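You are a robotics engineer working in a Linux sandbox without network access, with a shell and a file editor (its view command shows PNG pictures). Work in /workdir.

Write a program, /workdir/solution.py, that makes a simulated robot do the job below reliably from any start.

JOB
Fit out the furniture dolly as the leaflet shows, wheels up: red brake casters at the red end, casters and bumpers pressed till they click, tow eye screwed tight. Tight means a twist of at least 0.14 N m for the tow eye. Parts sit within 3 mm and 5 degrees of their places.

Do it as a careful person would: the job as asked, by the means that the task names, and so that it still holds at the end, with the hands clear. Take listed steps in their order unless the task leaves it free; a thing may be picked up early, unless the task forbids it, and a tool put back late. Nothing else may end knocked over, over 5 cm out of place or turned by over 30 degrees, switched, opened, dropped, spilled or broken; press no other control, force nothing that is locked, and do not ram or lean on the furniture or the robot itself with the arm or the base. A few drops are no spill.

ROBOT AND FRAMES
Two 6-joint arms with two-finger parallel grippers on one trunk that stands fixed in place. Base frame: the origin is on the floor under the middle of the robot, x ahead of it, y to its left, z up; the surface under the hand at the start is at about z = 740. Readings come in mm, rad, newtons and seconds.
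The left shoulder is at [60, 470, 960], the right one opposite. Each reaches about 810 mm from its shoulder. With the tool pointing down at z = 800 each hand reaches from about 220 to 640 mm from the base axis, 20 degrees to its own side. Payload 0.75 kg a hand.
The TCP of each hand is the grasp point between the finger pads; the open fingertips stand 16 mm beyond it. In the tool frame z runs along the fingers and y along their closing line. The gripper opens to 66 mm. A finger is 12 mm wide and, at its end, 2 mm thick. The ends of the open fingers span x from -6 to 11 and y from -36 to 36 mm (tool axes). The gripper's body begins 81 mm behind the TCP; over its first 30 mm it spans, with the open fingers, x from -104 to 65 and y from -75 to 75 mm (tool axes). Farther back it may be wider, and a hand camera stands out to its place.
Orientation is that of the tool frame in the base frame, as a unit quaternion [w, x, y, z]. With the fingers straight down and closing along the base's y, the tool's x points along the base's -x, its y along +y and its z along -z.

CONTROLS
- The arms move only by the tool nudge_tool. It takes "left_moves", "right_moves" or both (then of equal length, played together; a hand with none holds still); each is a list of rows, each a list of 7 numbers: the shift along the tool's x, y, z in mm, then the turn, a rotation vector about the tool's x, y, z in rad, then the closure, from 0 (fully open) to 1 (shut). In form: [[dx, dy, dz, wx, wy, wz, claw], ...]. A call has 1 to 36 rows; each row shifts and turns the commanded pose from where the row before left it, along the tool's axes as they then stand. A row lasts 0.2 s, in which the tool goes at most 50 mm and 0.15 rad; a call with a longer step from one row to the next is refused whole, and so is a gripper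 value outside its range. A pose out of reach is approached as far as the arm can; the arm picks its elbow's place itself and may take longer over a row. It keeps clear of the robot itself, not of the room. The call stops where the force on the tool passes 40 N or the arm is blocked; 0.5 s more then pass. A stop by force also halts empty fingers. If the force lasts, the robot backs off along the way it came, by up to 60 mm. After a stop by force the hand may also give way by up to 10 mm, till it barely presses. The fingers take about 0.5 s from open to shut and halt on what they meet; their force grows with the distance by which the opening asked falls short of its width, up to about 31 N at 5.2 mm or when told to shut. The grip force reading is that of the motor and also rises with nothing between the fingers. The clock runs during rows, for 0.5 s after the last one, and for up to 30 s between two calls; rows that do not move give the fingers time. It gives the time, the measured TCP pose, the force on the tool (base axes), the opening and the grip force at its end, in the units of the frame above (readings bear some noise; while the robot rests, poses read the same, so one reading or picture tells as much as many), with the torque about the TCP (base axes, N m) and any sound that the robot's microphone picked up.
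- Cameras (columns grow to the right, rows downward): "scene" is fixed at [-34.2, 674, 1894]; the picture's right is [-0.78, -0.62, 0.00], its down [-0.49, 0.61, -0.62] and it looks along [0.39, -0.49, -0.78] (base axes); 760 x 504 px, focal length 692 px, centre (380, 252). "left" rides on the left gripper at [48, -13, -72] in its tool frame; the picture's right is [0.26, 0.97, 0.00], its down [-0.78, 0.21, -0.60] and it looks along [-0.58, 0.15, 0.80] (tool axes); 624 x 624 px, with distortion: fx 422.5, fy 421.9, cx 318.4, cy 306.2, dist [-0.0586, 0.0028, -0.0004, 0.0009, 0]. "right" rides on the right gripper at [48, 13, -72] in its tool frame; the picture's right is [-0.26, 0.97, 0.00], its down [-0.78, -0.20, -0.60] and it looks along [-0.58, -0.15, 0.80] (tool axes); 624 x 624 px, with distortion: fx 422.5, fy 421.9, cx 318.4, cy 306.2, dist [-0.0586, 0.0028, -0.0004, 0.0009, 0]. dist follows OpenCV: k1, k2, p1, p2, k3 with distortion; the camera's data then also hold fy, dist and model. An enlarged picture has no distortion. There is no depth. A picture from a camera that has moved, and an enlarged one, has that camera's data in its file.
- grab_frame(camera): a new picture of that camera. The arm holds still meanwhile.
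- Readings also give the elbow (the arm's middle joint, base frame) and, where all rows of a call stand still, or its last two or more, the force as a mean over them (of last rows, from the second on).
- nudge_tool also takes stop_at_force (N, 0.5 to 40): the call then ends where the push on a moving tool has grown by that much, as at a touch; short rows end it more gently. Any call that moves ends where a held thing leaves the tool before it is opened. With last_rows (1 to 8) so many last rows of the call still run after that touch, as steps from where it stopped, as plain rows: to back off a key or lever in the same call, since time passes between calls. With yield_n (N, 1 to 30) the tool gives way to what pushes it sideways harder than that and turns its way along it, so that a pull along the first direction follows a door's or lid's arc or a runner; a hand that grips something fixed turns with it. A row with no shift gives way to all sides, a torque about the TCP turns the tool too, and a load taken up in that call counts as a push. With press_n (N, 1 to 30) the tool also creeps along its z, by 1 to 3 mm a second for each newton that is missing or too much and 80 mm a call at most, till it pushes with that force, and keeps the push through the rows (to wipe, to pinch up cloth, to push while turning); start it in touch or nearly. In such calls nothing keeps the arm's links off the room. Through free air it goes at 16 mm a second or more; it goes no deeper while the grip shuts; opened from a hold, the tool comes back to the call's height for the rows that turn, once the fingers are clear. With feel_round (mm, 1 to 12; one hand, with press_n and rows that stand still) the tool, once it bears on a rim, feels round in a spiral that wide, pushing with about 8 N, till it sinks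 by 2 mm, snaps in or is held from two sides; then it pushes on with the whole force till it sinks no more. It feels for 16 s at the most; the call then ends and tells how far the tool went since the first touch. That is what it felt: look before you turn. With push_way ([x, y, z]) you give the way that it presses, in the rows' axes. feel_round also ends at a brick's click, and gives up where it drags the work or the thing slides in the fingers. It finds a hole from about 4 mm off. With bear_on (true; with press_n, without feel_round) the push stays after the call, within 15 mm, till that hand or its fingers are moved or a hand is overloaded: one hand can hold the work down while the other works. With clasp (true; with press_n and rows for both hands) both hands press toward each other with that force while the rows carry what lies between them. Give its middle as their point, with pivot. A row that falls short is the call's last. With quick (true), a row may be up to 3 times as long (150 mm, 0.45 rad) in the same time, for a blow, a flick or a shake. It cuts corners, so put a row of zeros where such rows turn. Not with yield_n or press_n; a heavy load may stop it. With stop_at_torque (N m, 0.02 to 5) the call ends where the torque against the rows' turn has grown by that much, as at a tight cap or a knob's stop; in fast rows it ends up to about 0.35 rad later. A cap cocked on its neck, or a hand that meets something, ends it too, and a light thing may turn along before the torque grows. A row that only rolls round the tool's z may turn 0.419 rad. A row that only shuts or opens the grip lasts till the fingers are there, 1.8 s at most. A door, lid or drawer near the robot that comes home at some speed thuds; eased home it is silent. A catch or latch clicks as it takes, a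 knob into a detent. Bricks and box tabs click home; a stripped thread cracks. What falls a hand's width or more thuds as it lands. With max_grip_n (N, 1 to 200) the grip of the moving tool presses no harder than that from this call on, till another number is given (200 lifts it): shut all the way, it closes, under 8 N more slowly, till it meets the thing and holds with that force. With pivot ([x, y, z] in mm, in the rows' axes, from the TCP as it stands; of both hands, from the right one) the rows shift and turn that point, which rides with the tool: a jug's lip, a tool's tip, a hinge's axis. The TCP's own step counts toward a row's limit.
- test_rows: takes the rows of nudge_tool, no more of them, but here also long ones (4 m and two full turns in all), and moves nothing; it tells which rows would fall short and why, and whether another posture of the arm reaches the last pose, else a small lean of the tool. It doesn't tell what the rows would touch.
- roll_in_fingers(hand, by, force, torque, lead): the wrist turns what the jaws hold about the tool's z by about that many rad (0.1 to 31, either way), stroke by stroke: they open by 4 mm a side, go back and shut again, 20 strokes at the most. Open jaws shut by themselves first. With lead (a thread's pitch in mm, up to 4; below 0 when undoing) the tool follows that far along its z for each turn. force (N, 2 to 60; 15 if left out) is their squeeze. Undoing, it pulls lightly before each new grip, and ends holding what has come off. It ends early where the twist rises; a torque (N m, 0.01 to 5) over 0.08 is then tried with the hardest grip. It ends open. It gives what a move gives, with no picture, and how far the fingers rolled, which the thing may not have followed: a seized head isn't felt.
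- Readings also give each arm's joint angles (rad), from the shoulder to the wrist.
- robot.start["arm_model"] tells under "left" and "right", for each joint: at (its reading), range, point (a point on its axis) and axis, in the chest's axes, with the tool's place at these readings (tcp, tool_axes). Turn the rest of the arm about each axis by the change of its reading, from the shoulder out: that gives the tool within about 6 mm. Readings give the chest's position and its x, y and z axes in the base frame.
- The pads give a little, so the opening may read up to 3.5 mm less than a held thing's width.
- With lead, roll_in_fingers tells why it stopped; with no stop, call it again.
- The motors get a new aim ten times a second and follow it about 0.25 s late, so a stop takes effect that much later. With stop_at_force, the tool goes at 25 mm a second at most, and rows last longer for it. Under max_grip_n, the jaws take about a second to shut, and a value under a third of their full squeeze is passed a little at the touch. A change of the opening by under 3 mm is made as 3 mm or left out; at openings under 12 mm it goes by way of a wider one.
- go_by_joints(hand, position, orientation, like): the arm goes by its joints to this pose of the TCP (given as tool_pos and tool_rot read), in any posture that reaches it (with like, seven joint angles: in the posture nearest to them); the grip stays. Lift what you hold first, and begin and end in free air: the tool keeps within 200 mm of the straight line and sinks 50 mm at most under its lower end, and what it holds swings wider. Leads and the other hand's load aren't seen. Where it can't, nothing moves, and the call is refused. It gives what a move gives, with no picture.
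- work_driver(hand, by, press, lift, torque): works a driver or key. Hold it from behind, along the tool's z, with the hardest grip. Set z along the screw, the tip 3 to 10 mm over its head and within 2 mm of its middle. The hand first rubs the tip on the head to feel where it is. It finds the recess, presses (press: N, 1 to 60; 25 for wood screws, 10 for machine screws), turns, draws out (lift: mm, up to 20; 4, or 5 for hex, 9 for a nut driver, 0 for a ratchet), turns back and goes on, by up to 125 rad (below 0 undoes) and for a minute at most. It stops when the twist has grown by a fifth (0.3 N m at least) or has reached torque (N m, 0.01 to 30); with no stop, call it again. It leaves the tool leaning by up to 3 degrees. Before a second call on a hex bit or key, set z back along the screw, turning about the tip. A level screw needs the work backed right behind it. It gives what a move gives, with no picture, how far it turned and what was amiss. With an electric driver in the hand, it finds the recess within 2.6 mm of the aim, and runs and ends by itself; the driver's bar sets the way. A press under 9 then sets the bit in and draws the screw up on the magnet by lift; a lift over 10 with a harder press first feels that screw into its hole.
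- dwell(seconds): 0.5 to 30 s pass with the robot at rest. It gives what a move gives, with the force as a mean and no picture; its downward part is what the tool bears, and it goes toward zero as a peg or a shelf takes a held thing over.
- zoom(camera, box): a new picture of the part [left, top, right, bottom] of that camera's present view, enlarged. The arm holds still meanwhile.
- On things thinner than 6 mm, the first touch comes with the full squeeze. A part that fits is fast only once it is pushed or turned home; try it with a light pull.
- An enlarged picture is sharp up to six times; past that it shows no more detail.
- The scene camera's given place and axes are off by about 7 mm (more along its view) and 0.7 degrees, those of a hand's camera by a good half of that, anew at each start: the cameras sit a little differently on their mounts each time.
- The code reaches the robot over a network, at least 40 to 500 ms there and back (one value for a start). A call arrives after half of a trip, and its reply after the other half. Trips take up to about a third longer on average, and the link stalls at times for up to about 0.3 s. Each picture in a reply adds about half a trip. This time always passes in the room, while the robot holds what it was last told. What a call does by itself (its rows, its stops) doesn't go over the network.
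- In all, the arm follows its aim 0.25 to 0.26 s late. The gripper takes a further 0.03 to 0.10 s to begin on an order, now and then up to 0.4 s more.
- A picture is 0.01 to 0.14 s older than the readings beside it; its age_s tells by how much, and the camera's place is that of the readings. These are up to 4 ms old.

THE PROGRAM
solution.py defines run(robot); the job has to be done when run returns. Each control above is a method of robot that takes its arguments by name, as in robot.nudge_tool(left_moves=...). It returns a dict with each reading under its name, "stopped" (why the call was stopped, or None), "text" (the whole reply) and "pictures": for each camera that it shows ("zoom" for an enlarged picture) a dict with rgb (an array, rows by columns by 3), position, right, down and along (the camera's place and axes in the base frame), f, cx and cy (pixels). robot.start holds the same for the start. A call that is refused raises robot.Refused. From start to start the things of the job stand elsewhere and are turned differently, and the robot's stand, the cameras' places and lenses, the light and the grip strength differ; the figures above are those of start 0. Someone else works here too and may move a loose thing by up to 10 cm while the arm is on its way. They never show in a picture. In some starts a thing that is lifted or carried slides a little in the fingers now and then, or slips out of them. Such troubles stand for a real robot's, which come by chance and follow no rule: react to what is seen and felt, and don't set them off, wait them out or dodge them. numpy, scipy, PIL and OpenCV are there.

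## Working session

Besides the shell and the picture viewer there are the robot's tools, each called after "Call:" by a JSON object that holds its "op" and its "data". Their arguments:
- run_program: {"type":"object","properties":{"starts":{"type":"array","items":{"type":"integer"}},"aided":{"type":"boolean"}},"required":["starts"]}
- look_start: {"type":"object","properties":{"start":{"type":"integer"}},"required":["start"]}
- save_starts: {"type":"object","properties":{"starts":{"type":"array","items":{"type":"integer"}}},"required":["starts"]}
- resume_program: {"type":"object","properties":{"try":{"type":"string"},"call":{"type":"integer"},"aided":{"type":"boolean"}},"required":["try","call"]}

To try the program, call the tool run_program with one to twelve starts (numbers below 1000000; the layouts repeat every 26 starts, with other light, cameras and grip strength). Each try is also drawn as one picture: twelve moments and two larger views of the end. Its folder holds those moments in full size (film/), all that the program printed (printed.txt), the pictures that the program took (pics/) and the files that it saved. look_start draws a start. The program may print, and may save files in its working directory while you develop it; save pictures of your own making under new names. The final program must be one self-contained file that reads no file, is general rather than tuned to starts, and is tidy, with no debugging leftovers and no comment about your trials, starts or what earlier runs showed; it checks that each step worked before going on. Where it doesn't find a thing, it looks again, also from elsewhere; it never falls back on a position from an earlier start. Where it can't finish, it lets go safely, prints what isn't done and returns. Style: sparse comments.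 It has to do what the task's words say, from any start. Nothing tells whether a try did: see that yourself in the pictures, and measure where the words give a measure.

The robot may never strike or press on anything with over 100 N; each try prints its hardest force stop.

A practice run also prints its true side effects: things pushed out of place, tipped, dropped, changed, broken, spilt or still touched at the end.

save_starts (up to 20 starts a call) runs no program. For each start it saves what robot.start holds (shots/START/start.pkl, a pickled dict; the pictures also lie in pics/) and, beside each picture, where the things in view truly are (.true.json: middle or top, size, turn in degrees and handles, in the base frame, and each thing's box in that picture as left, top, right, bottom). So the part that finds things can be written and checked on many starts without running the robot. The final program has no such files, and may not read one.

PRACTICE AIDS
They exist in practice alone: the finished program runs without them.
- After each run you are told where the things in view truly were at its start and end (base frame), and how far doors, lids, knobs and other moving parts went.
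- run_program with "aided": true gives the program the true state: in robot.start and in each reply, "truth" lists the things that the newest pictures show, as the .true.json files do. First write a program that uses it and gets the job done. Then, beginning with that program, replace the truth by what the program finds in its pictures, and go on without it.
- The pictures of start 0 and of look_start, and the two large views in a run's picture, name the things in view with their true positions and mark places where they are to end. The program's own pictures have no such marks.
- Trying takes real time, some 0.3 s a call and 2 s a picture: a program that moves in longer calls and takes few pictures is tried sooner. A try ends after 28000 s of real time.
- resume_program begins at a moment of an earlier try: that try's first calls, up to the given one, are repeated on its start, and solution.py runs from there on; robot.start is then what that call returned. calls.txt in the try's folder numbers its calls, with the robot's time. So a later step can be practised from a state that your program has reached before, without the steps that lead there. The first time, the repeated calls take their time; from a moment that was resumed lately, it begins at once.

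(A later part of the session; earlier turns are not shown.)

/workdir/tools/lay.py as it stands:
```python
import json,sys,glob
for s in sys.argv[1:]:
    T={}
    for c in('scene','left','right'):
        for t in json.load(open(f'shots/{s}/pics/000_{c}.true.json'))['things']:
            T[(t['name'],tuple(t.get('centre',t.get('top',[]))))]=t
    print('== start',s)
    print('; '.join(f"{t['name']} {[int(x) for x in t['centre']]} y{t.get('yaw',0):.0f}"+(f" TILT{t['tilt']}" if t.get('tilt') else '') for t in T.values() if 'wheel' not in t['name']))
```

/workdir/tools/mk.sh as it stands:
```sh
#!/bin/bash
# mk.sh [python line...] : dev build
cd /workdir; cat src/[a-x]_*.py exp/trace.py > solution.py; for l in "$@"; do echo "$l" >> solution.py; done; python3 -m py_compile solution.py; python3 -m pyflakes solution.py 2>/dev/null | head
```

```bash
cd /workdir; cat src/i_eyes.py
```

```text
# ---------------------------------------------------------------- moving about and looking

WAIT = {hand: Pose((290, 440 * side, 960), downward(0)) for hand, side in SIDE.items()}
PARK = {hand: Pose((236, 618 * side, 1000), downward(40 * DEG * side)) for hand, side in SIDE.items()}
CALIBRATION_VIEWS = [(380, 120, 930, -20, 0), (500, 130, 900, -130, 0), (370, 0, 900, 50, 12),
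                     (400, 60, 960, 0, 15), (430, 200, 940, -70, 0), (350, -40, 940, -20, 20)]
GOOD_SCORE = {"eye": 0.6, "plain caster": 0.52, "brake caster": 0.52, "caster block": 0.5, "tray": 0.5}


def good(kind, fit):
    return fit.score > GOOD_SCORE.get(kind, 0.6) and fit.count > 20


class Looker:
    """Takes the hands about over the table and keeps what is known of it up to date."""

    def __init__(self, robot):
        self.body = Body(robot)
        self.arms, self.world = self.body.arms, World(self.body)
        self.loads = {}                    # for a hand that holds a part: the part and the grip
        self.last_seen, self.surveying = None, True

    def carried(self, hand):
        return self.loads[hand][0] if hand in self.loads else None

    def way_to(self, arm, goal):
        """Poses that lead up, across and down to a goal, clear of the table's things and the other hand."""
        points = np.concatenate(hand_points(OPENING))
        if arm.name in self.loads:
            thing, grip = self.loads[arm.name]
            points = np.concatenate([points, grip.tool.inv() @ part_points(thing.kind)])
        start, other = arm.tool, self.arms[OTHER[arm.name]].tool.p
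        level = max(start.p[2], goal.p[2])
        ends = [Pose((*pose.p[:2], level), pose.R) for pose in (start, goal)]
        beside = [pose.moved(EY * SIDE[arm.name] * 100 * (norm(pose.p - other) < 300)) for pose in ends]
        if norm(goal.p - start.p) < 30 and norm(rotvec(start.R.T @ goal.R)) < 0.2:
            return [goal]
        heights = widened(self.world.heights(self.carried(arm.name)), 21)
        path = [arm.tool_at(q) for q in arm.line(*map(arm.solve, beside))] + ends + beside
        cloud = np.concatenate([pose @ points for pose in path])
        rise = np.clip((heights[cells_of(cloud)] + 20 - cloud[:, 2]).max(), 0, 140)
        way = [start]
        for pose in [pose.moved(EZ * rise) for pose in (ends[0], *beside, ends[1])]:
            way += [pose] * bool(norm(gap(pose, way[-1]) * (1, 1, 1, 100, 100, 100)) > 6)
        return way[1:] + [goal]

    def travel(self, arm, goal, opening=None):
        if opening is not None:
            arm.claw = 1 - opening / OPENING
        self.body.follow({arm: self.way_to(arm, goal)})

    def send(self, places, hands=HANDS):
        routes = {self.arms[hand]: self.way_to(self.arms[hand], places[hand]) for hand in hands
                  if norm(self.arms[hand].tool.p - places[hand].p) > 40}
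        if routes:
            self.body.follow(routes)

    def make_room_for(self, arm):
        other = self.arms[OTHER[arm.name]]
        if other.tool.p[1] * SIDE[other.name] < 400:
            self.send(WAIT, [other.name])

    def overlook(self, arm, point, distance=200, like=None):
        """A picture of a point from above, by whichever attitude of the hand is easiest."""
        like, mount = arm.tool.R if like is None else like, arm.mount()
        sight = mount.p + distance * mount.R @ unit(vec(0, -0.16, 1))
        attitudes = [downward(yaw * DEG, tilt * DEG) for yaw in range(0, 360, 15) for tilt in (-30, -15, 0, 15, 30)]
        views = [Grip(Pose(-R @ sight, R), OPENING, norm(rotvec(R.T @ like)) / 2 + max((R @ unit(sight - mount.p))[2] + 0.85, 0) * 5)
                 for R in attitudes]
        cost = Relief(self.world.heights() + 18).cost(arm, [Pose(point)], views, lift=0)[0]
        if not np.isfinite(cost.min()):
            if distance > 400:
                raise Trouble("a place is out of sight")
            return self.overlook(arm, point, distance + 60, like)
        self.make_room_for(arm)
        self.travel(arm, Pose(point) @ views[cost.argmin()].tool, OPENING)
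        return self.body.photo(arm.name)

    def nearer_arm(self, point):
        return min(self.arms.values(), key=lambda arm: norm(point - arm.shoulder))

    def surroundings(self, picture, without=None):
        """What may hide or back a thing in a picture: the things on the table and those in the hands."""
        held = {thing: (SHAPES[thing.kind], (picture.tool if hand == picture.camera else self.arms[hand].tool) @ grip.tool.inv())
                for hand, (thing, grip) in self.loads.items()}
        things = [(thing, held.get(thing) or (SHAPES[thing.kind], thing.pose)) for thing in self.world.things if thing is not without]
        return [shape for _, shape in things if picture.camera == "scene" or norm(shape[1].p - picture.pose.p) < 450]

    def see_frame(self, picture, shift=4.0, tilt=1.0):
        """Learn from the frame in a picture; gives its pose as that picture shows it, or None."""
        body, others = self.body, self.surroundings(picture)
        frame, doubt = body.frame, np.sqrt(np.diag(body.cov)[Body.SLOTS["frame"]])
        cov = about(spread(shift, tilt), frame.p - picture.pose.p) + spread((doubt[0], doubt[1], 0), 0, doubt[2] / DEG)
        distance = (picture.pose.p[2] - TABLE - RAIL_TOP) * 1.2
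        radius = np.clip(picture.f[0] * (1.5 * (shift + doubt[0]) / distance + tilt * DEG), 20, 110)
        spins = (0, -1, 1) if tilt > 2 or doubt[2] > 1.5 * DEG else (0,)
        guesses = [frame.turned(turn(EZ * spin * max(doubt[2], 3 * DEG))) for spin in spins]
        fit = locate(picture, SHAPES["frame"], guesses, cov, radius, others, tries=1 + len(spins))
        fit = refine(picture, SHAPES["frame"], fit.pose, cov, others, prior=frame, reaches=(4, 3, 2.5))
        if fit.score < 0.42 or fit.count < 45:
            return None
        noise = about(spread(0.5, 0.15), frame.p - picture.pose.p) if picture.camera != "scene" else spread(0.5, 0.15)
        for _ in range(2):
            state, cov, surprise = body.learn(picture, fit, lambda state: flat(*state[Body.SLOTS["frame"]]), noise)
            if surprise < 30:
                break
            body.doubt_frame(6, 2)
        seen = picture.pose.inv() @ fit.pose
        body.accept(state, cov)
        body.aim(picture)
        return picture.pose @ seen

    def see(self, picture, thing, play, pose=None, cov=None):
        """The fit of a thing within `play` mm of where it is expected."""
        pose, others = pose or thing.pose, self.world.scene()[:1] + self.surroundings(picture, thing)
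        spins = range(-20, 21, 5) if thing.kind == "eye" else (0,) if play < 10 or thing.kind == "bushing" else (0, -12, 12)
        guesses = [pose.turned(turn(EZ * spin * DEG), pose @ LOOKS[thing.kind].patch) for spin in spins]
        if thing.kind == "eye":
            return find_eye(picture, guesses, play, others, cov)
        radius = np.clip(picture.f[0] * play / norm(pose.p - picture.pose.p), 12, 70)
        cov = spread((play / 2, play / 2, 2), 0.5 if thing.kind in FIXTURES else 2.5, 7) if cov is None else cov
        return locate(picture, SHAPES[thing.kind], guesses, cov, radius, others)

    def see_block(self, picture, block):
        """The fit of a block, also if it has been moved."""
        fit = self.see(picture, block, 14)
        if not good(block.kind, fit):
            evidence = Evidence(picture, self.world.scene(block))
            for found in evidence.search(block.kind, lambda points: np.linalg.norm(points - block.pose.p, axis=-1) < 160, 2):
                fit = found if quality(block.kind, found) > 0.7 and found.score > fit.score + 0.1 else fit
            if block.kind == "caster block" and fit.pose.R[:, 0] @ block.pose.R[:, 0] < 0:
                fit.pose = fit.pose.turned(turn(EZ * math.pi))
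        return fit

    def review(self, picture):
        """Refit the loose things that a hand's picture shows."""
        for thing in self.world.loose(*FIXTURES) + self.world.loose(*PARTS):
            in_view = picture.shows(picture.project(thing.middle), 35) and norm(thing.middle - picture.pose.p) < 340
            if in_view and thing not in map(self.carried, HANDS):
                fit = self.see_block(picture, thing) if thing.kind in FIXTURES[:2] else self.see(picture, thing, 14)
                if good(thing.kind, fit):
                    self.world.settle(thing, fit.pose)

    def confirm(self, picture, thing):
        """Make sure of where a part lies. One that is not there, nor close by, counts as missing from now on."""
        world, best = self.world, self.see(picture, thing, 18)
        # A part on its side looks much alike in several poses, so all of them are tried.
        if not good(thing.kind, best) or tilt_of(thing.pose.R) > 30 * DEG and best.score < 0.85:
            world.things.remove(thing)
            for odds, _, fit, _ in world.candidates([picture], [thing.kind]):
                close = norm(fit.pose.p - thing.pose.p) < (60 if good(thing.kind, best) else 200)
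                if close and odds * quality(thing.kind, fit) > 0.5 and fit.score > best.score + 0.03:
                    best = fit
            if not good(thing.kind, best):
                world.refuted.append((thing.kind, thing.pose.p))
                self.last_seen = thing.middle
                raise Trouble(f"the {thing.kind} is not where it was")
            world.things.append(thing)
        world.settle(thing, best.pose)

    def gather(self, pictures, pool):
        """Find missing things in pictures, the plainest kinds first; weak finds stay in the pool."""
        for kinds in (FIXTURES, ("brake caster", "bumper", "bushing"), ("plain caster", "eye")):
            pool += self.world.candidates(pictures, kinds if kinds is not FIXTURES or self.surveying else ())
            self.world.take_in(pool, 0.7)
        pool[:] = [find for find in pool if quality(find[1], find[2]) > 0.25 and self.world.missing([find[1]])]
        for picture in pictures:
            picture.blurs.clear()

    def scene_views(self):
        """The scene camera's whole picture, then enlarged ones of the table's right, middle and left."""
        self.send(PARK)
        pictures = [self.body.photo("scene")]
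        for ys in ((-480, -140), (-170, 170), (140, 480)):
            pixels = pictures[0].project(np.array(list(itertools.product((250, 730), ys, (TABLE, TABLE + 60)))))
            low, high = np.maximum(pixels.min(0), 0), np.minimum(pixels.max(0), pictures[0].size)
            if (high - low).min() > 30:
                pictures.append(self.body.photo("scene", (*low, *high)))
        return pictures

    def find_frame(self, pictures):
        for picture in pictures:
            fits = Evidence(picture, []).search("frame", self.world.inside, 2)
            fit = max(fits, key=lambda fit: fit.rank, default=None)
            if fit and quality("frame", fit) > 0.55:
                self.body.reset_frame(fit.pose, 15, 1.5)
                for view in [view for view in pictures if view.shows(view.project(fit.pose.p), 40)][-1:]:
                    self.body.aim(view)
                    self.see_frame(view, 3, 0.3)
                return True
        return False

    def find_anew(self):
        """Look for the frame and the blocks by the scene camera."""
        views = self.scene_views()
        self.find_frame(views)
        for block, view in itertools.product(self.world.of(*FIXTURES[:2]), views[1:]):
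            if view.shows(view.project(block.middle), 60):
                fit = self.see_block(view, block)
                self.world.settle(block, fit.pose if good(block.kind, fit) else block.pose)

    def sweep(self, first=()):
        """Pictures by the hands' cameras: of some places first, then of the whole table."""
        grid = [vec(x, y, TABLE) for y in (-300, -150, 0, 150, 300, 440, -440) for x in (360, 510, 660)]
        side = np.mean([-1 if kind in CASTERS else 1 for kind in self.world.missing()] or [0])
        for point in [*first, *sorted(grid, key=lambda point: abs(point[1] - 280 * side))]:
            with contextlib.suppress(Trouble):
                yield self.overlook(self.nearer_arm(point), point, 270)

    def search(self, kind, pool=None):
        """Look for missing parts until one of this kind is loose, or without a kind until all are found."""
        world = self.world

        def wanting():
            return world.missing([kind] if kind else PARTS)

        if pool is None and wanting():
            pool = []
            if self.last_seen is not None:
                self.gather([next(self.sweep([self.last_seen]))], pool)
            if wanting():
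                self.gather(self.scene_views()[1:], pool)
        if wanting():
            pool.sort(key=lambda find: -quality(find[1], find[2]))
            hints = []
            for _, _, fit, _ in pool:
                hints += [fit.pose.p] * all(norm(fit.pose.p - hint) > 60 for hint in hints)
            for picture in self.sweep(hints[:4]):
                self.review(picture)
                self.gather([picture], pool)
                world.take_in([find for find in pool if find[3].picture is picture], 0.6)
                if not wanting():
                    break
            world.take_in(pool, 0.45)

    def survey(self):
        """Find the frame, calibrate the arms and cameras by it, and find all the other things."""
        body, world = self.body, self.world
        unsure = [hand for hand in HANDS if body.calibrate_mount(body.develop(hand, body.robot.start["pictures"][hand])).score < 0.4]
        views = self.scene_views()
        if not self.find_frame(views) and not any(self.find_frame([picture]) for picture in self.sweep()):
            raise Trouble("the frame is nowhere to be seen")
        world.first_yaw, near = body.frame.yaw, []
        for hand, side in SIDE.items():
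            arm, seen = self.arms[hand], 0
            for k, (x, y, z, yaw, tilt) in enumerate(CALIBRATION_VIEWS):
                if seen < 3:
                    self.make_room_for(arm)
                    self.travel(arm, Pose((x, y * side, z), downward(yaw * side * DEG, tilt * DEG)))
                    if hand in unsure and body.calibrate_mount(body.photo(hand)).score > 0.4:
                        unsure.remove(hand)
                    near.append(body.photo(hand))
                    seen += self.see_frame(near[-1], *((10, 4) if seen < 2 else (6, 2.5))) is not None
                    near[-1].blurs.clear()
        for picture in views + near:
            body.aim(picture)
        pool = []
        world.take_in(world.candidates(views[:1], FIXTURES), 0.7)
        self.gather(views[1:], pool)
        for picture in near:
            self.review(picture)
            self.gather([picture] * bool(world.missing()), pool)
        world.map_table(views + near)
        if world.missing():
            self.search(None, pool)
            world.map_table(views + near)
        self.surveying, world.leeway = False, 70

    def check_load(self, arm, picture):
        """Fit the held part in the fingers; tells whether it has slid much."""
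        thing, grip = self.loads[arm.name]
        if arm.opening < grip.width - 4.5:
            raise Trouble(f"the {thing.kind} has slipped")
        shape, others = SHAPES[thing.kind], self.world.scene()[:1] + self.surroundings(picture, thing)
        expected, pinch, axes = picture.tool @ grip.tool.inv(), picture.tool @ PINCH, picture.tool.R
        backdrop = "table" if unit(pinch - picture.pose.p)[2] < -0.6 else None
        free = 20 if grip.swivels else 4 if thing.kind == "eye" else 1.2
        best, sure = Fit(expected), GOOD_SCORE.get(thing.kind, 0.6) + 0.12
        for shift, pitch, pitches in ((1.5, 3, (0,)), (3, 5, (0, -7, 7)), (6, 12, range(-35, 36, 7))):
            cov = about(spread((shift, 0.6, shift), (free, pitch, free), axes=axes), expected.p - pinch)
            guesses = [expected.turned(turn(axes[:, 1] * angle * DEG), pinch) for angle in pitches]
            if thing.kind == "eye":
                fit = find_eye(picture, guesses, 1.5 * shift, others, cov)
            else:
                fit = locate(picture, shape, guesses, cov, 8 * shift, others, backdrop, tries=1 + len(pitches) // 3)
            # Between the pads a part can slide and swing, but not move across them.
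            across = (fit.pose @ (expected.inv() @ pinch) - pinch) @ axes[:, 1]
            if abs(across) < 2.2 and fit.score > best.score + 0.05:
                best = fit
            if best.score > sure:
                break
        if best.score < sure - 0.35:
            return False
        self.loads[arm.name] = thing, grip.slid(best.pose.inv() @ picture.tool)
        change = gap(best.pose, expected)
        return norm(change[:3]) > 7 or norm(np.cross(change[3:], expected.R[:, 2])) > 10 * DEG
```

```bash
cd /workdir; cat src/j_hands.py
```

```text
# ---------------------------------------------------------------- taking, placing, pressing and screwing

# How far a part enters its seat, and how far its leading end lies below its origin.
ENTRY = {"bumper": PIN_HEIGHT, "bushing": SHANK, "eye": EYE_SHANK, "plain caster": STEM, "brake caster": STEM}
TIP = {**ENTRY, "bumper": 0.0}
HOVER = 6.0                                # how far over its hole a part is lined up
DITHER = [(0, 0), (0, 0), (1.6, 0), (-1.6, 0), (0, 1.6), (0, -1.6), (0, 0)]
PRESSES = (11, 17, 22, 27, 32)             # N, one after the other until the part clicks
TIGHT = 0.42                               # N m as read, the joint's friction included
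PITCH = 1.25


class Slid(Exception):
    """The part has moved in the fingers so far that its way has to be planned anew."""


class Lost(Trouble):
    """The frame or a block is not where it was."""


class Fitter(Looker):
    def take(self, thing, goals, mounting):
        """Pick a part up by the hand and grip that suit where it is going."""
        body, world = self.body, self.world
        cost, hand, grip = Route(world, thing, goals(), mounting).first()
        arm = self.arms[hand] if np.isfinite(cost) else self.nearer_arm(thing.middle)
        picture = self.overlook(arm, thing.middle, like=(thing.pose @ grip.tool).R)
        self.review(picture)
        self.confirm(picture, thing)
        cost, hand, grip = Route(world, thing, goals(), mounting).first()
        if not np.isfinite(cost):
            raise Trouble(f"the {thing.kind} cannot be reached")
        arm = self.arms[hand]
        self.make_room_for(arm)
        target = thing.pose @ grip.tool
        wide = Relief(world.heights(thing)).cost(arm, [thing.pose.moved(EZ * 14)], [Grip(grip.tool, OPENING)])[0, 0] < 0.4
        arm.claw = 0.0 if wide else 1 - grip.gape / OPENING
        body.follow({arm: self.way_to(arm, target.moved(EZ * 41)) + [target.moved(EZ * 16)]})
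        fit = self.see(body.photo(hand), thing, 9)
        thing.failed.append((hand, target.R))
        if not good(thing.kind, fit):
            body.follow({arm: [arm.tool.moved(EZ * 40)]})
            raise Trouble(f"the {thing.kind} is not between the fingers")
        world.settle(thing, fit.pose)
        target = thing.pose @ grip.tool
        arm.claw = 1 - grip.gape / OPENING
        body.follow({arm: [target.moved(EZ * 10), target]})
        body.trim(arm, target, PINCH, sideways=1.3)
        body.grip(0, arm)
        if abs(arm.opening - grip.width) > 3.5:
            body.grip(grip.gape, arm)
            body.follow({arm: [arm.tool.moved(EZ * 50)]})
            raise Trouble(f"the {thing.kind} was not gripped well")
        self.loads[hand] = thing, grip
        upright = tilt_of(thing.pose.R) < 20 * DEG
        body.follow({arm: [arm.tool.moved(EZ * (ENTRY[thing.kind] + 14 if upright else 35))]})
        self.check_load(arm, body.photo(hand))
        thing.failed.pop()

    def let_go(self, arm, pose):
        thing, grip = self.loads.pop(arm.name)
        self.body.grip(grip.gape, arm)
        self.world.settle(thing, pose)
        self.body.follow({arm: [arm.tool.moved(EZ * 30 - arm.tool.R[:, 2] * 18)]})

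    def hold_at(self, arm, pose):
        """The tool's pose that has the held part at this pose. An upright eye is held plumb, to be turned."""
        thing, grip = self.loads[arm.name]
        tool = pose @ grip.tool
        if thing.kind == "eye" and np.isfinite(grip.mount_cost) and tilt_of(pose.R) < DEG:
            return tool.turned(swing(tool.R[:, 2], -EZ), pose @ (-EZ * EYE_SHANK))
        return tool

    def held_pose(self, arm):
        return arm.tool @ self.loads[arm.name][1].tool.inv()

    def height_over(self, arm, goal):
        return self.held_pose(arm).p[2] - goal.p[2]

    def lower(self, arm, goal, height, force=0.0):
        """Push the held part down toward a height over its goal; gives the height that it got to."""
        start = self.height_over(arm, goal)
        steps = np.linspace(start, height, 2 + int(abs(start - height) / 5))[1:]
        path = [arm.solve(self.hold_at(arm, goal.moved(EZ * step))) for step in steps]
        stopped = self.body.play({arm: arm.rows(path, -EZ * force, self.held_pose(arm).p) + arm.still(2)})
        if stopped and "left the tool" in stopped:
            raise Trouble(stopped)
        return self.height_over(arm, goal)

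    def feel_down(self, arm, goal, height):
        """Lower the held part a little at a time, until it is at a height or rests on something; gives its height."""
        at, misses = self.height_over(arm, goal), 0
        while at > height + 1 and misses < 2:
            step = min(4, at - height + 1)
            before, at = at, self.lower(arm, goal, at - step - 2.5 * misses)
            misses = 0 if before - at > 0.4 * step else misses + 1
            if before - at > 0.7 * step:
                arm.rested_freely()
        return at

    def sight(self, arm, goal):
        """Look at the held part and its hole in the frame or a block; gives the goal as seen, or None."""
        body, world = self.body, self.world
        block, picture = world.block_under(goal.p), body.photo(arm.name)
        local = (block.pose if block else body.frame).inv() @ goal
        if block:
            fit = self.see(picture, block, 8)
            base = fit.pose if fit.score > 0.35 else None
            world.settle(block, base or block.pose)
        else:
            body.doubt_frame(0.5, 0.12)
            base = self.see_frame(picture) or self.see_frame(picture, 12, 2.5)
        if self.check_load(arm, picture):
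            raise Slid
        return base and flat(*(base @ local.p)[:2], (base @ local).yaw, (base @ local.p)[2])

    def line_up(self, arm, goal, height, offset=(0, 0)):
        """Bring the held part over its hole by sight; gives the goal as seen."""
        for attempt in range(4):
            seen = self.sight(arm, goal)
            if seen is None and attempt == 0:
                raise Lost("the place for a part is not where it was")
            goal = seen or goal
            want = self.hold_at(arm, goal.moved((*offset, height)))
            if not np.isfinite(arm.strain(want.R, want.p)):
                raise Slid
            tip = self.loads[arm.name][1].tool.inv() @ (-EZ * TIP[self.carried(arm.name).kind])
            miss = want @ tip - arm.tool @ tip
            if attempt and norm(miss[:2]) < 0.9 and -5 < miss[2] < 2.5:
                break
            if norm(miss) > 5:
                self.body.follow({arm: [want]})
            self.body.trim(arm, want, tip, sideways=0.6, upright=2, tries=5)
        return goal

    def enter(self, arm, goal):
        """Start the held part into its hole; gives the goal as it is felt then."""
        kind = self.carried(arm.name).kind
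        entry = ENTRY[kind]
        self.travel(arm, self.hold_at(arm, goal.moved(EZ * (entry + HOVER + 6))))
        for offset in DITHER:
            goal = self.line_up(arm, goal, entry + HOVER, offset)
            if self.feel_down(arm, goal.moved((*offset, 0)), entry - 7) < entry - 4:
                return goal.moved((self.held_pose(arm).p - goal.p) * (1, 1, 0))
            self.body.follow({arm: [self.hold_at(arm, goal.moved(EZ * (entry + HOVER + 6)))]})
        raise Trouble(f"the {kind} does not go into its hole")

    def stand_in(self, arm, goal):
        """Leave the held part standing in a hole."""
        goal = self.enter(arm, goal)
        if self.lower(arm, goal, 2) > 5:
            self.lower(arm, goal, 2, 5)
        self.let_go(arm, goal)

    def set_down(self, arm, pose):
        """Leave the held part at a resting place."""
        thing = self.carried(arm.name)
        if (pose @ LOOKS[thing.kind].corners)[:, 2].min() > TABLE + 1.5:
            self.stand_in(arm, pose)
            return
        self.travel(arm, self.hold_at(arm, pose.moved(EZ * 14)))
        if self.check_load(arm, self.body.photo(arm.name)):
            raise Slid
        self.body.trim(arm, self.hold_at(arm, pose.moved(EZ * 10)), sideways=3, upright=4)
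        self.feel_down(arm, pose, -3)
        self.let_go(arm, pose)

    def sits(self, arm, thing, seat):
        """How far above its seat a part is seen to sit; None if it is not there, or not straight."""
        picture = self.body.photo(arm.name)
        frame = self.see_frame(picture) or self.body.frame
        pose = flat(*(frame @ seat.point)[:2], thing.pose.yaw, (frame @ seat.point)[2])
        fits = [self.see(picture, thing, 3, pose.moved(EZ * rise), spread((0.7, 0.7, 4), 1.5, 6)) for rise in (0, 8, 16)]
        fit = max(fits, key=lambda fit: fit.score)
        if fit.score > GOOD_SCORE.get(thing.kind, 0.6) - 0.1 and tilt_of(fit.pose.R) < 6 * DEG and norm((fit.pose.p - pose.p)[:2]) < 3.5:
            return fit.pose.p[2] - pose.p[2]

    def drop_in(self, arm, goal, seat):
        thing = self.carried(arm.name)
        self.stand_in(arm, goal)
        for _ in range(3):
            height = self.sits(arm, thing, seat)
            if height is None or height < 2.5:
                break
            self.push_down(arm, thing, vec(0, 0, FLANGE + height), 12)
        return height is not None and height < 2.5

    def push_down(self, arm, thing, top, force):
        """Press on top of a part with the shut fingers, the hand leaning as it does."""
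        R = arm.tool.R
        target = Pose(thing.pose @ top + unit(R[:, 1]) * 10 * (thing.kind == "bushing") - R @ vec(3, 0, 16), R)
        self.body.grip(0, arm)
        self.body.follow({arm: [target.moved(EZ * 15), target.moved(EZ * 3)]})
        self.body.play({arm: arm.rows([arm.solve(target.moved(-EZ * 3))], -EZ * force) + arm.still(3)})
        arm.claw = 0.0
        self.body.follow({arm: [target.moved(EZ * 30 - R[:, 2] * 18)]})

    def press_home(self, arm, goal, seat):
        thing, clicks = self.carried(arm.name), self.body.clicks
        goal = self.enter(arm, goal)
        height = self.lower(arm, goal, 1, 4)
        for force in PRESSES:
            if self.body.clicks > clicks or height < -7:
                break
            height = self.lower(arm, goal, max(height - 2, 0) if height > 3 else height - 0.5, force)
        self.let_go(arm, goal)
        height = self.sits(arm, thing, seat)
        return self.body.clicks > clicks and (height is None or height < 4)

    def screw_in(self, arm, goal, seat):
        """Start the eye by its rim, then turn it by its faces, half a turn at a time, until it is tight."""
        body, thing = self.body, self.carried(arm.name)
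        goal = min(spun(goal, 5), key=lambda pose: abs(arm.solve(self.hold_at(arm, pose))[5] * arm.signs[5] + 2.7))
        above = EYE_SHANK + HOVER
        self.travel(arm, self.hold_at(arm, goal.moved(EZ * (above + 6))))
        for offset in DITHER:
            goal = self.line_up(arm, goal, above, offset)
            self.feel_down(arm, goal.moved((*offset, 0)), EYE_SHANK - 5)
            goal = self.sight(arm, goal) or goal
            tip = self.held_pose(arm) @ (-EZ * EYE_SHANK) - goal.p
            if norm(tip[:2]) < 1.7 and tip[2] < 0:
                break
            body.follow({arm: [self.hold_at(arm, goal.moved(EZ * (above + 6)))]})
        else:
            raise Trouble("the eye does not go into the insert")
        for _ in range(2):
            body.play({arm: arm.rows(arm.rolled(2.75), -EZ * 2) + arm.still(1)})
        yaw = self.held_pose(arm).yaw
        del self.loads[arm.name]
        body.grip(58, arm)
        self.world.settle(thing, flat(*goal.p[:2], yaw, goal.p[2] + 7))
        return self.tighten(arm, thing, seat)

    def see_eye_in(self, arm, thing, seat):
        """Find how the eye stands in the insert; gives its height, or None if it does not stand there."""
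        picture = self.body.photo(arm.name)
        self.see_frame(picture)
        axis = self.body.frame @ seat.point
        guesses = [pose for rise in (0, 3.5, 7) for pose in spun(Pose(axis + EZ * rise), 8, 180)]
        fit = find_eye(picture, guesses, 1.5, self.world.scene(thing), spread((0.7, 0.7, 2.5), 1.5, 5))
        if good("eye", fit) and norm((fit.pose.p - axis)[:2]) < 3.5:
            self.world.settle(thing, flat(*axis[:2], fit.pose.yaw, fit.pose.p[2]))
            return fit.pose.p[2] - axis[2]

    def tighten(self, arm, thing, seat):
        body, height, sure = self.body, 7.0, False
        for _ in range(24):
            height = height if sure else self.see_eye_in(arm, thing, seat)
            if height is None:
                break
            # The fingers close across the ring, the wrist as far back as it goes.
            axis = body.frame @ seat.point
            holds = [Pose(axis + EZ * (height + 34.5), downward(thing.pose.yaw + k * math.pi)) for k in range(2)]
            hold = min(holds, key=lambda pose: abs(arm.solve(pose)[5] * arm.signs[5] + 1.55))
            body.follow({arm: [hold]})
            body.trim(arm, hold, sideways=1.5, upright=2.5, tries=3)
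            body.grip(0, arm)
            start, sure = arm.roll, 2.5 < arm.opening < 10
            tight = sure and self.wind(arm, min(start + math.pi, 3.0))
            body.grip(52, arm)
            height = max(height - (arm.roll - start) * PITCH / (2 * math.pi), 0)
            self.world.settle(thing, flat(*axis[:2], arm.tool.yaw if sure else thing.pose.yaw, axis[2] + height))
            if tight:
                body.follow({arm: [arm.tool.moved(EZ * 20)]})
                height, sure = self.see_eye_in(arm, thing, seat), False
                if height is None or height < 2.5:
                    body.follow({arm: [arm.tool.moved(EZ * 30)]})
                    return True
        body.grip(OPENING, arm)
        body.follow({arm: [arm.tool.moved(EZ * 45)]})
        return False

    def wind(self, arm, end):
        """Roll the wrist on to an angle; tells whether the eye came tight before that."""
        while arm.roll < end - 0.25:
            if not self.body.play({arm: arm.rows(arm.rolled(end - arm.roll)) + arm.still(1)}, stop_at_torque=0.1):
                break
            for _ in range(30):
                self.body.play({arm: arm.twist(0.022) + arm.still(1)})
                if -arm.torque[2] > TIGHT:
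                    self.body.play({arm: arm.twist(-0.035) + arm.still(1)})
                    return True
                if arm.roll > 3.02:
                    break
        return False

    def hand_over(self, giver, pose, taken):
        body, taker = self.body, self.arms[OTHER[giver.name]]
        thing, given = self.loads[giver.name]
        self.make_room_for(giver)
        self.travel(giver, self.hold_at(giver, pose))
        if self.check_load(giver, body.photo(giver.name)):
            raise Slid
        target = self.held_pose(giver) @ taken.tool
        way = target.R[:, 2]
        self.travel(taker, target.moved(-way * 95 + EY * SIDE[taker.name] * 40), OPENING)
        seen = self.held_pose(giver)
        for back, play in ((55, 14), (18, 7)):
            body.follow({taker: [(seen @ taken.tool).moved(-way * back)]})
            picture = body.photo(taker.name)
            fit = locate(picture, SHAPES[thing.kind], [seen], spread(play / 2, 3), play * 3.5, backdrop=None)
            if fit.score < 0.35:
                body.follow({taker: [target.moved(-way * 95)]})
                raise Trouble(f"the {thing.kind} is not seen in the other hand")
            seen, taker.claw = fit.pose, 1 - taken.gape / OPENING
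        target = seen @ taken.tool
        body.follow({taker: [target]})
        body.trim(taker, target, PINCH, sideways=1.3)
        body.grip(0, taker)
        leaving = giver if abs(taker.opening - taken.width) < 3.5 else taker
        if leaving is giver:
            self.loads = {taker.name: (thing, taken)}
        body.grip((given if leaving is giver else taken).gape, leaving)
        back = leaving.tool.moved(-leaving.tool.R[:, 2] * 70)
        body.follow({leaving: [back, back.moved(EY * SIDE[leaving.name] * 50 + EZ * 20)]})
        self.send(WAIT, [leaving.name])
        if leaving is taker:
            raise Trouble(f"the {thing.kind} was not gripped well")
        self.check_load(taker, body.photo(taker.name))

    def slide_frame(self, shift):
        """Take the frame by its rails with both hands and draw it along the table."""
        body, arms, start = self.body, list(self.arms.values()), self.body.frame
        self.make_room_for(arms[0])
        for arm in arms:
            tool = shift.grips[arm.name].tool
            self.travel(arm, (body.frame @ tool).moved(EZ * 40), OPENING)
            frame = self.see_frame(body.photo(arm.name)) or self.see_frame(body.photo(arm.name), 12, 2.5)
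            if frame is None:
                raise Lost("the frame is not where it was")
            body.follow({arm: [(frame @ tool).moved(EZ * 20)]})
            body.trim(arm, (frame @ tool).moved(EZ * 18), PINCH, sideways=1.2, upright=3)
            body.follow({arm: [frame @ tool]})
            body.trim(arm, frame @ tool, PINCH, sideways=2.5, upright=2.5)
        body.grip(0, *arms)
        if all(abs(arm.opening - 54) < 4 for arm in arms):
            holds = {arm: start.inv() @ arm.tool for arm in arms}
            path = [a.toward(b, share) for a, b in zip(shift.path, shift.path[1:]) for share in (0.25, 0.5, 0.75, 1)]
            body.play({arm: arm.rows([arm.solve(frame @ holds[arm]) for frame in path]) + arm.still(2) for arm in arms})
            ends = {arm: path[-1] @ holds[arm] for arm in arms}
            body.play({arm: arm.rows([arm.solve(ends[arm].moved((ends[arm].p - arm.tool.p) * (1, 1, 0)))]) + arm.still(2) for arm in arms})
            body.play({arm: arm.rows([arm.solve(ends[arm])]) + arm.still(1) for arm in arms})
            body.reset_frame(path[-1].moved(np.mean([arm.tool.p - ends[arm].p for arm in arms], 0)), 7, 3)
        body.grip(OPENING, *arms)
        body.follow({arm: [arm.tool.moved(EZ * 55)] for arm in arms})
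        for arm in arms:
            self.see_frame(body.photo(arm.name))
        self.send(WAIT)
```

```bash
cd /workdir; cat src/k_job.py; cat exp/trace.py
```

```text
# ---------------------------------------------------------------- the job

class Job(Fitter):
    def __init__(self, robot):
        super().__init__(robot)
        self.steps = leaflet_steps()

    def open_seats(self):
        return [seat for step in self.steps for seat in step if not seat.thing]

    def bring(self, thing, goals, finish, mounting=True):
        """Carry a part to one of the poses that `goals` gives and do `finish` there."""
        for _ in range(9):
            if not self.loads:
                self.take(thing, goals, mounting)
            hand = next(iter(self.loads))
            arm = self.arms[hand]
            cost, step, pose, taken = Route(self.world, thing, goals(), mounting, self.loads[hand][1]).next(hand)
            if not np.isfinite(cost):
                break
            self.make_room_for(arm)
            with contextlib.suppress(Slid):
                if step == "goal":
                    return finish(arm, pose)
                if step == "rest":
                    self.set_down(arm, pose)
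                else:
                    self.hand_over(arm, pose, taken)
        raise Trouble(f"there is no way for the {thing.kind}")

    def cheapest(self, seat):
        """The loose part that is easiest to bring to a seat, and the cost of that."""
        frame = self.body.frame
        routes = [Route(self.world, thing, seat.goals(frame)) for thing in self.world.loose(seat.kind)]
        costs = [route.taking()[0] for route in routes]
        if min(costs) > RELAY + 1:
            costs = [route.first()[0] for route in routes]
        return min(costs) if borne(self.world, stacked([frame]), seat.point)[0] else np.inf, routes[np.argmin(costs)].thing

    def shift_frame(self, seat, cost):
        """Move the frame if that makes a seat much easier to fill; tells whether it did."""
        body, world, slot = self.body, self.world, Body.SLOTS["frame"]
        here = body.state[slot].copy()
        for shift in itertools.islice(shifts_for(world, seat, [other for other in self.open_seats() if other is not seat]), 10):
            if shift.find_grips(world) > 10:
                continue
            body.state[slot] = (*shift.path[-1].p[:2], shift.path[-1].yaw)
            gain = min(cost, TOO_HARD) - self.cheapest(seat)[0] - RELAY * (1 + len(shift.in_the_way))
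            body.state[slot] = here
            if gain > 0:
                for thing in shift.in_the_way:
                    places = world.on_table(thing, shift.swept(), 30)
                    if not places:
                        raise Trouble("there is no room on the table")
                    self.bring(thing, lambda: places, self.set_down, mounting=False)
                self.slide_frame(shift)
                return True
        return False

    def next_seat(self, step):
        """The farthest seat first, so that nothing is in the way; of the bumpers the nearer, before the frame is moved."""
        def distance(seat):
            parts = self.world.loose(seat.kind)
            arms = [self.nearer_arm(thing.middle) for thing in parts]
            return min(norm(self.body.frame @ seat.point - arm.shoulder) for arm in arms)

        return (min if step[0].kind == "bumper" else max)((seat for seat in step if not seat.thing), key=distance)

    def fill_one(self, step):
        kind = step[0].kind
        self.search(kind)
        if not self.world.loose(kind):
            raise Trouble(f"no {kind} is to be found")
        seat = self.next_seat(step)
        cost, thing = self.cheapest(seat)
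        if cost > 7.5 and self.shift_frame(seat, cost):
            return
        if not borne(self.world, stacked([self.body.frame]), seat.point)[0]:
            raise Trouble("the frame overhangs the table")
        fit = {"bushing": self.drop_in, "eye": self.screw_in}.get(kind, self.press_home)
        if self.bring(thing, lambda: seat.goals(self.body.frame), lambda arm, goal: fit(arm, goal, seat)):
            seat.thing, thing.fitted = thing, True
            thing.place(flat(*seat.point[:2], (self.body.frame.inv() @ thing.pose).yaw, seat.point[2]), self.body)

    def empty_hands(self):
        """After trouble: note a part that has slipped out, put down one that is still held, and come up."""
        body, world = self.body, self.world
        for hand, (thing, grip) in list(self.loads.items()):
            arm = self.arms[hand]
            body.play({arm: arm.still(2)})
            if arm.opening < grip.width - 4.5:
                self.last_seen = self.held_pose(arm).p * (1, 1, 0) + EZ * TABLE
                world.things.remove(thing)
                del self.loads[hand]
            else:
                body.follow({arm: [arm.tool.moved(EZ * 35)]})
                self.lay_down(arm)
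        body.grip(OPENING, *self.arms.values())
        body.follow({arm: [arm.tool.moved(EZ * np.clip(890 - arm.tool.p[2], 0, 60))] for arm in self.arms.values()})

    def lay_down(self, arm):
        """Put the held part on the table, in a way that it rests if there is one, else as it is held."""
        thing, grip = self.loads[arm.name]
        held, corners = self.held_pose(arm), LOOKS[thing.kind].corners
        stances = [stance for stance in LOOKS[thing.kind].stances[thing.kind in CASTERS:]] + [resting(thing.kind, -held.R[2])]
        spots = self.world.spots(thing)
        poses = [flat(*spot[:2], yaw * DEG) @ stance.moved(-(stance @ corners).mean(0) * (1, 1, 0))
                 for stance in stances for spot in spots for yaw in range(0, 360, 45)]
        cost = Relief(self.world.heights(thing)).cost(arm, poses, [grip])[:, 0] + np.repeat(np.arange(len(stances)) * 2, 8 * len(spots))
        pose = poses[cost.argmin()]
        self.make_room_for(arm)
        self.travel(arm, self.hold_at(arm, pose.moved(EZ * 14)))
        self.feel_down(arm, pose, -3)
        self.let_go(arm, pose)

    def work(self):
        self.survey()
        for step in self.steps:
            for _ in range(6 + 4 * len(step)):
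                if all(seat.thing for seat in step):
                    break
                try:
                    self.fill_one(step)
                except Trouble as trouble:
                    self.recover(trouble)
            if not all(seat.thing for seat in step):
                return

    def recover(self, trouble):
        for _ in range(3):
            with contextlib.suppress(Trouble):
                if isinstance(trouble, Lost):
                    self.body.follow({arm: [arm.tool.moved(EZ * np.clip(900 - arm.tool.p[2], 0, 70))] for arm in self.arms.values()})
                    self.find_anew()
                self.empty_hands()
                return


def run(robot):
    job = Job(robot)
    try:
        job.work()
    except (Trouble, robot.Refused) as trouble:
        print("Stopped:", trouble)
    with contextlib.suppress(Trouble, robot.Refused):
        job.empty_hands()
        job.send(WAIT)
    left = [seat.name for seat in job.open_seats()]
    print("Not done: " + "; ".join(left) if left else "The dolly is fitted out.")


# ================================================================ development only
import pickle, time as _time, os, traceback, json
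np.set_printoptions(precision=1, suppress=True, linewidth=220)
cv2.setNumThreads(1)
class Spy:
    def __init__(s, robot):
        s.robot, s.start, s.Refused, s.n, s.t, s.truth = robot, robot.start, robot.Refused, 0, 0, {}
        s.note('start', {}, robot.start)
    def note(s, name, kw, r):
        d = {k: v for k, v in r.items() if k not in ('pictures', 'text')}
        d['pics'] = {k: {a: b for a, b in v.items() if a != 'rgb'} for k, v in r.get('pictures', {}).items()}
        with open('log.pkl', 'ab') as f: pickle.dump((name, kw, d), f)
        s.t = r.get('t', s.t)
        if r.get('heard'): LOG('  HEARD', r['heard'])
        if r.get('stopped'): LOG('  STOPPED', r['stopped'][:90])
        if 'truth' in r and r.get('pictures'): s.truth = r['truth']
    def __getattr__(s, name):
        def f(**kw):
            r = getattr(s.robot, name)(**kw); s.n += 1; s.note(name, kw, r)
            return r
        return f
SPY = None; DEPTH = [0]
def LOG(*a):
    with open('trace.txt', 'a') as f: print('%4d %4.0f' % ((SPY.n, SPY.t) if SPY else (0, 0)), ' ' * DEPTH[0], *a, file=f)
def brief(x):
    if isinstance(x, Pose): return '(%.0f,%.0f,%.0f|%.0f/%.0f)' % (*x.p[:2], x.p[2] - TABLE, x.yaw / DEG, tilt_of(x.R) / DEG)
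    if isinstance(x, Thing): return x.kind + brief(x.pose)
    if isinstance(x, Arm): return x.name[0].upper()
    if isinstance(x, Seat): return 'seat%s' % x.point[:2].astype(int).tolist()
    if isinstance(x, Grip): return 'grip%.0f' % (math.atan2(-x.tool.R[2, 0], -x.tool.R[2, 2]) / DEG)
    if isinstance(x, Shift): return brief(x.path[0]) + '->' + brief(x.path[-1]) + str([brief(g.tool) for g in x.grips.values()])
    if isinstance(x, (float, np.floating)): return '%.1f' % x
    if isinstance(x, (str, int, bool, np.bool_, np.ndarray)) or x is None: return str(x)
    if isinstance(x, tuple): return '(' + ' '.join(map(brief, x)) + ')'
    return ''
def traced(cls, name, before=True):
    f = getattr(cls, name)
    def g(*a, **k):
        text = name + ' ' + ' '.join(filter(None, map(brief, a[1:])))
        if before: LOG(text)
        DEPTH[0] += 1
        try: r = f(*a, **k)
        except (Trouble, Slid) as e:
            DEPTH[0] -= 1
            if not getattr(e, 'told', 0): LOG('!!', type(e).__name__, name, str(e)[:80]); e.told = 1
            raise
        DEPTH[0] -= 1
        if r is not None or not before: LOG(name if before else text, '=', brief(r))
        return r
    setattr(cls, name, g)
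for _n in 'take set_down stand_in enter press_home drop_in screw_in tighten hand_over slide_frame push_down lay_down survey scene_views shift_frame empty_hands'.split(): traced(Job, _n)
for _n in 'cheapest sits find_frame see_eye_in wind'.split(): traced(Job, _n, False)
for _n in ('first', 'next'): traced(Route, _n, False)
_NAME = {id(v): k for k, v in SHAPES.items()}
_TRUE = {'frame': ('dolly frame', (0, 0, 20)), 'bushing': ('caster bushing', (0, 0, -9)), 'bumper': ('end bumper', (0, 0, 13)), 'eye': ('tow eye', (0, 0, 14.5)),
         'plain caster': ('plain caster', (2.5, 0, 10)), 'brake caster': ('brake caster', (12, 0, 10)), 'tray': ('scrap tray', (0, 0, 14)),
         'bushing block': ('bushing block', (0, 0, 17)), 'caster block': ('caster block', (0, 0, 17))}
def true_miss(kind, pose):
    T = [t for t in SPY.truth if t['name'] == _TRUE[kind][0]]; c = pose @ _TRUE[kind][1]
    if not T: return ''
    t = min(T, key=lambda t: norm(c - t['centre']))
    return 'true%s/%s' % (np.round(t['centre'] - c).astype(int).tolist(), t.get('tilt', 0))
_locate = locate; FITS = []
def locate(picture, solids, guesses, *a, **k):
    fit = _locate(picture, solids, guesses, *a, **k); kind = _NAME.get(id(solids))
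    if kind: mark(picture, kind, fit, guesses[0])
    return fit
def mark(picture, kind, fit, guess):
        g = gap(fit.pose, guess); solids = SHAPES[kind]
        LOG('.', kind, '%.2f/%d' % (fit.score, fit.count), 'moved', g[:3], '%.0fdeg' % (norm(g[3:]) / DEG), true_miss(kind, fit.pose))
        picture.__dict__.setdefault('marks', []).append(np.rint(Edges(picture, solids, fit.pose, (), 6.0).pixels).astype(int))
        img = np.clip(picture.rgb, 0, 255).astype(np.uint8)
        for m, marks in enumerate(picture.marks):
            for x, y in marks: img[max(y, 0):y + 2, max(x, 0):x + 2] = ((0, 255, 0), (0, 200, 255), (255, 0, 255))[m % 3]
        cv2.imwrite('v%04d.jpg' % picture.__dict__.setdefault('number', SPY.n), img[..., ::-1], [cv2.IMWRITE_JPEG_QUALITY, 80])
_find_eye = find_eye
def find_eye(picture, guesses, play, others, cov=None):
    fit = _find_eye(picture, guesses, play, others, cov)
    if picture.camera != 'scene' and fit.score > .5 or len(guesses) in (1, 9, 69): mark(picture, 'eye', fit, guesses[len(guesses) // 2])
    return fit
_lower = Job.lower
def lower(self, arm, goal, height, force=0.0):
    h = _lower(self, arm, goal, height, force); g = gap(self.held_pose(arm), goal)
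    LOG('lower to %.1f f%.0f:' % (height, force), g[:3], '%.1fdeg' % (norm(g[3:5]) / DEG), 'F', arm.force, 'open', arm.opening); return h
Job.lower = lower
_trim = Body.trim
def trim(self, arm, pose, point=(0, 0, 12), **k):
    n = SPY.n; m0 = pose @ point - arm.tool @ point; r = _trim(self, arm, pose, point, **k)
    LOG('trim', SPY.n - n, m0, '->', pose @ point - arm.tool @ point); return r
Body.trim = trim
_grip = Body.grip
def grip(self, opening, *arms):
    _grip(self, opening, *arms)
    if not opening: LOG('grip', [a.opening for a in arms])
Body.grip = grip
_survey = Job.survey
def survey(self):
    _survey(self); w = self.world
    LOG('frame', brief(self.body.frame), 'edges', w.front, w.left, 'missing', w.missing(WANTED), 'cpu %.0f' % _time.process_time())
    for t in w.things: LOG('  ', brief(t))
    for a in self.arms.values(): LOG(a.name, a.errors[:6] / DEG, a.errors[6:12], a.errors[12:] / DEG)
Job.survey = survey
class _P(pickle.Pickler):
    def persistent_id(s, o):
        if isinstance(o, Spy): return 'robot'
        if isinstance(o, type) and globals().get(o.__name__) is o and o.__module__.startswith(('<', '__main__', 'solution')): return o.__name__
def load_state(name, robot):
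    u = type('U', (pickle.Unpickler,), {'persistent_load': lambda s, k: robot if k == 'robot' else globals()[k]})
    return u(open(name, 'rb')).load()
_fill = Job.fill_one
def fill_one(self, step):
    LOG('=== fill', step[0].kind, 'cpu %.0f' % _time.process_time())
    with open('state%04d.pkl' % SPY.n, 'wb') as f: _P(f).dump(self)
    if step[0].kind == STOP_AT: raise SystemExit
    _fill(self, step)
Job.fill_one = fill_one
_run, _Job, STOP_AT, RESUME = run, Job, None, None
def run(robot):
    global SPY, Job
    SPY = Spy(robot)
    if RESUME:
        job = load_state(RESUME, SPY); SPY.n = int(RESUME[-8:-4])
        for h, arm in job.arms.items(): arm.errors = job.body.state[Body.SLOTS[h]]
        job.survey = lambda: None; Job = lambda robot: job
        _P.persistent_id = (lambda f: lambda s, o: '_Job' if o is _Job else 'none' if o is job.survey else f(s, o))(_P.persistent_id)
    try: _run(SPY)
    except SystemExit: pass
    except Exception: LOG(traceback.format_exc()); raise
    LOG('END cpu %.0f' % _time.process_time())
none = None
```

```bash
cd /workdir; tools/mk.sh; ls -la solution.py; python3 tools/lay.py 12 1 9 3
```

```text
-rw-r--r-- 1 agent agent 135096 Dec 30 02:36 solution.py
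== start 12
dolly frame [458, 9, 760] y-89; caster bushing [617, 281, 759] y86; caster bushing [304, 23, 759] y29; caster bushing [621, 172, 759] y42; caster bushing [331, 312, 759] y151; plain caster [456, -202, 784] y4; plain caster [371, -307, 756] y25 TILT93; brake caster [546, -196, 784] y4; brake caster [531, -322, 754] y82 TILT91; end bumper [309, 214, 753] y-92; end bumper [301, -229, 753] y-11; tow eye [526, 272, 789] y-80; bushing block [472, 263, 757] y-80
== start 1
dolly frame [481, 1, 760] y10; caster bushing [616, 180, 759] y-80; caster bushing [701, 321, 759] y19; caster bushing [358, 324, 759] y-5; caster bushing [366, 223, 759] y41; plain caster [487, -229, 784] y-17; plain caster [466, -296, 784] y-17; brake caster [572, -256, 784] y-17; brake caster [551, -323, 784] y-17; end bumper [304, 235, 753] y-4; end bumper [385, -223, 753] y170; tow eye [541, 286, 789] y-90; bushing block [486, 287, 757] y-90
== start 9
dolly frame [542, 29, 760] y-11; caster bushing [681, 403, 759] y39; caster bushing [500, 246, 759] y62; caster bushing [679, 236, 759] y-13; caster bushing [366, 380, 759] y-26; plain caster [441, -190, 784] y4; plain caster [446, -260, 784] y4; brake caster [531, -184, 784] y4; brake caster [535, -254, 784] y4; end bumper [353, 296, 753] y124; end bumper [356, -174, 753] y1; tow eye [602, 331, 789] y-88; caster block [481, -223, 757] y-86
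== start 3
dolly frame [550, 127, 760] y-83; caster bushing [330, 296, 759] y49; caster bushing [333, 104, 759] y-39; caster bushing [627, 439, 764] y91 TILT5; caster bushing [410, 350, 759] y-2; plain caster [504, -146, 784] y-3; plain caster [500, -216, 784] y-3; brake caster [593, -151, 784] y-3; brake caster [590, -221, 784] y-3; end bumper [377, 440, 753] y-83; end bumper [367, -113, 753] y-95; tow eye [599, 375, 789] y-95; bushing block [545, 380, 757] y-95
```

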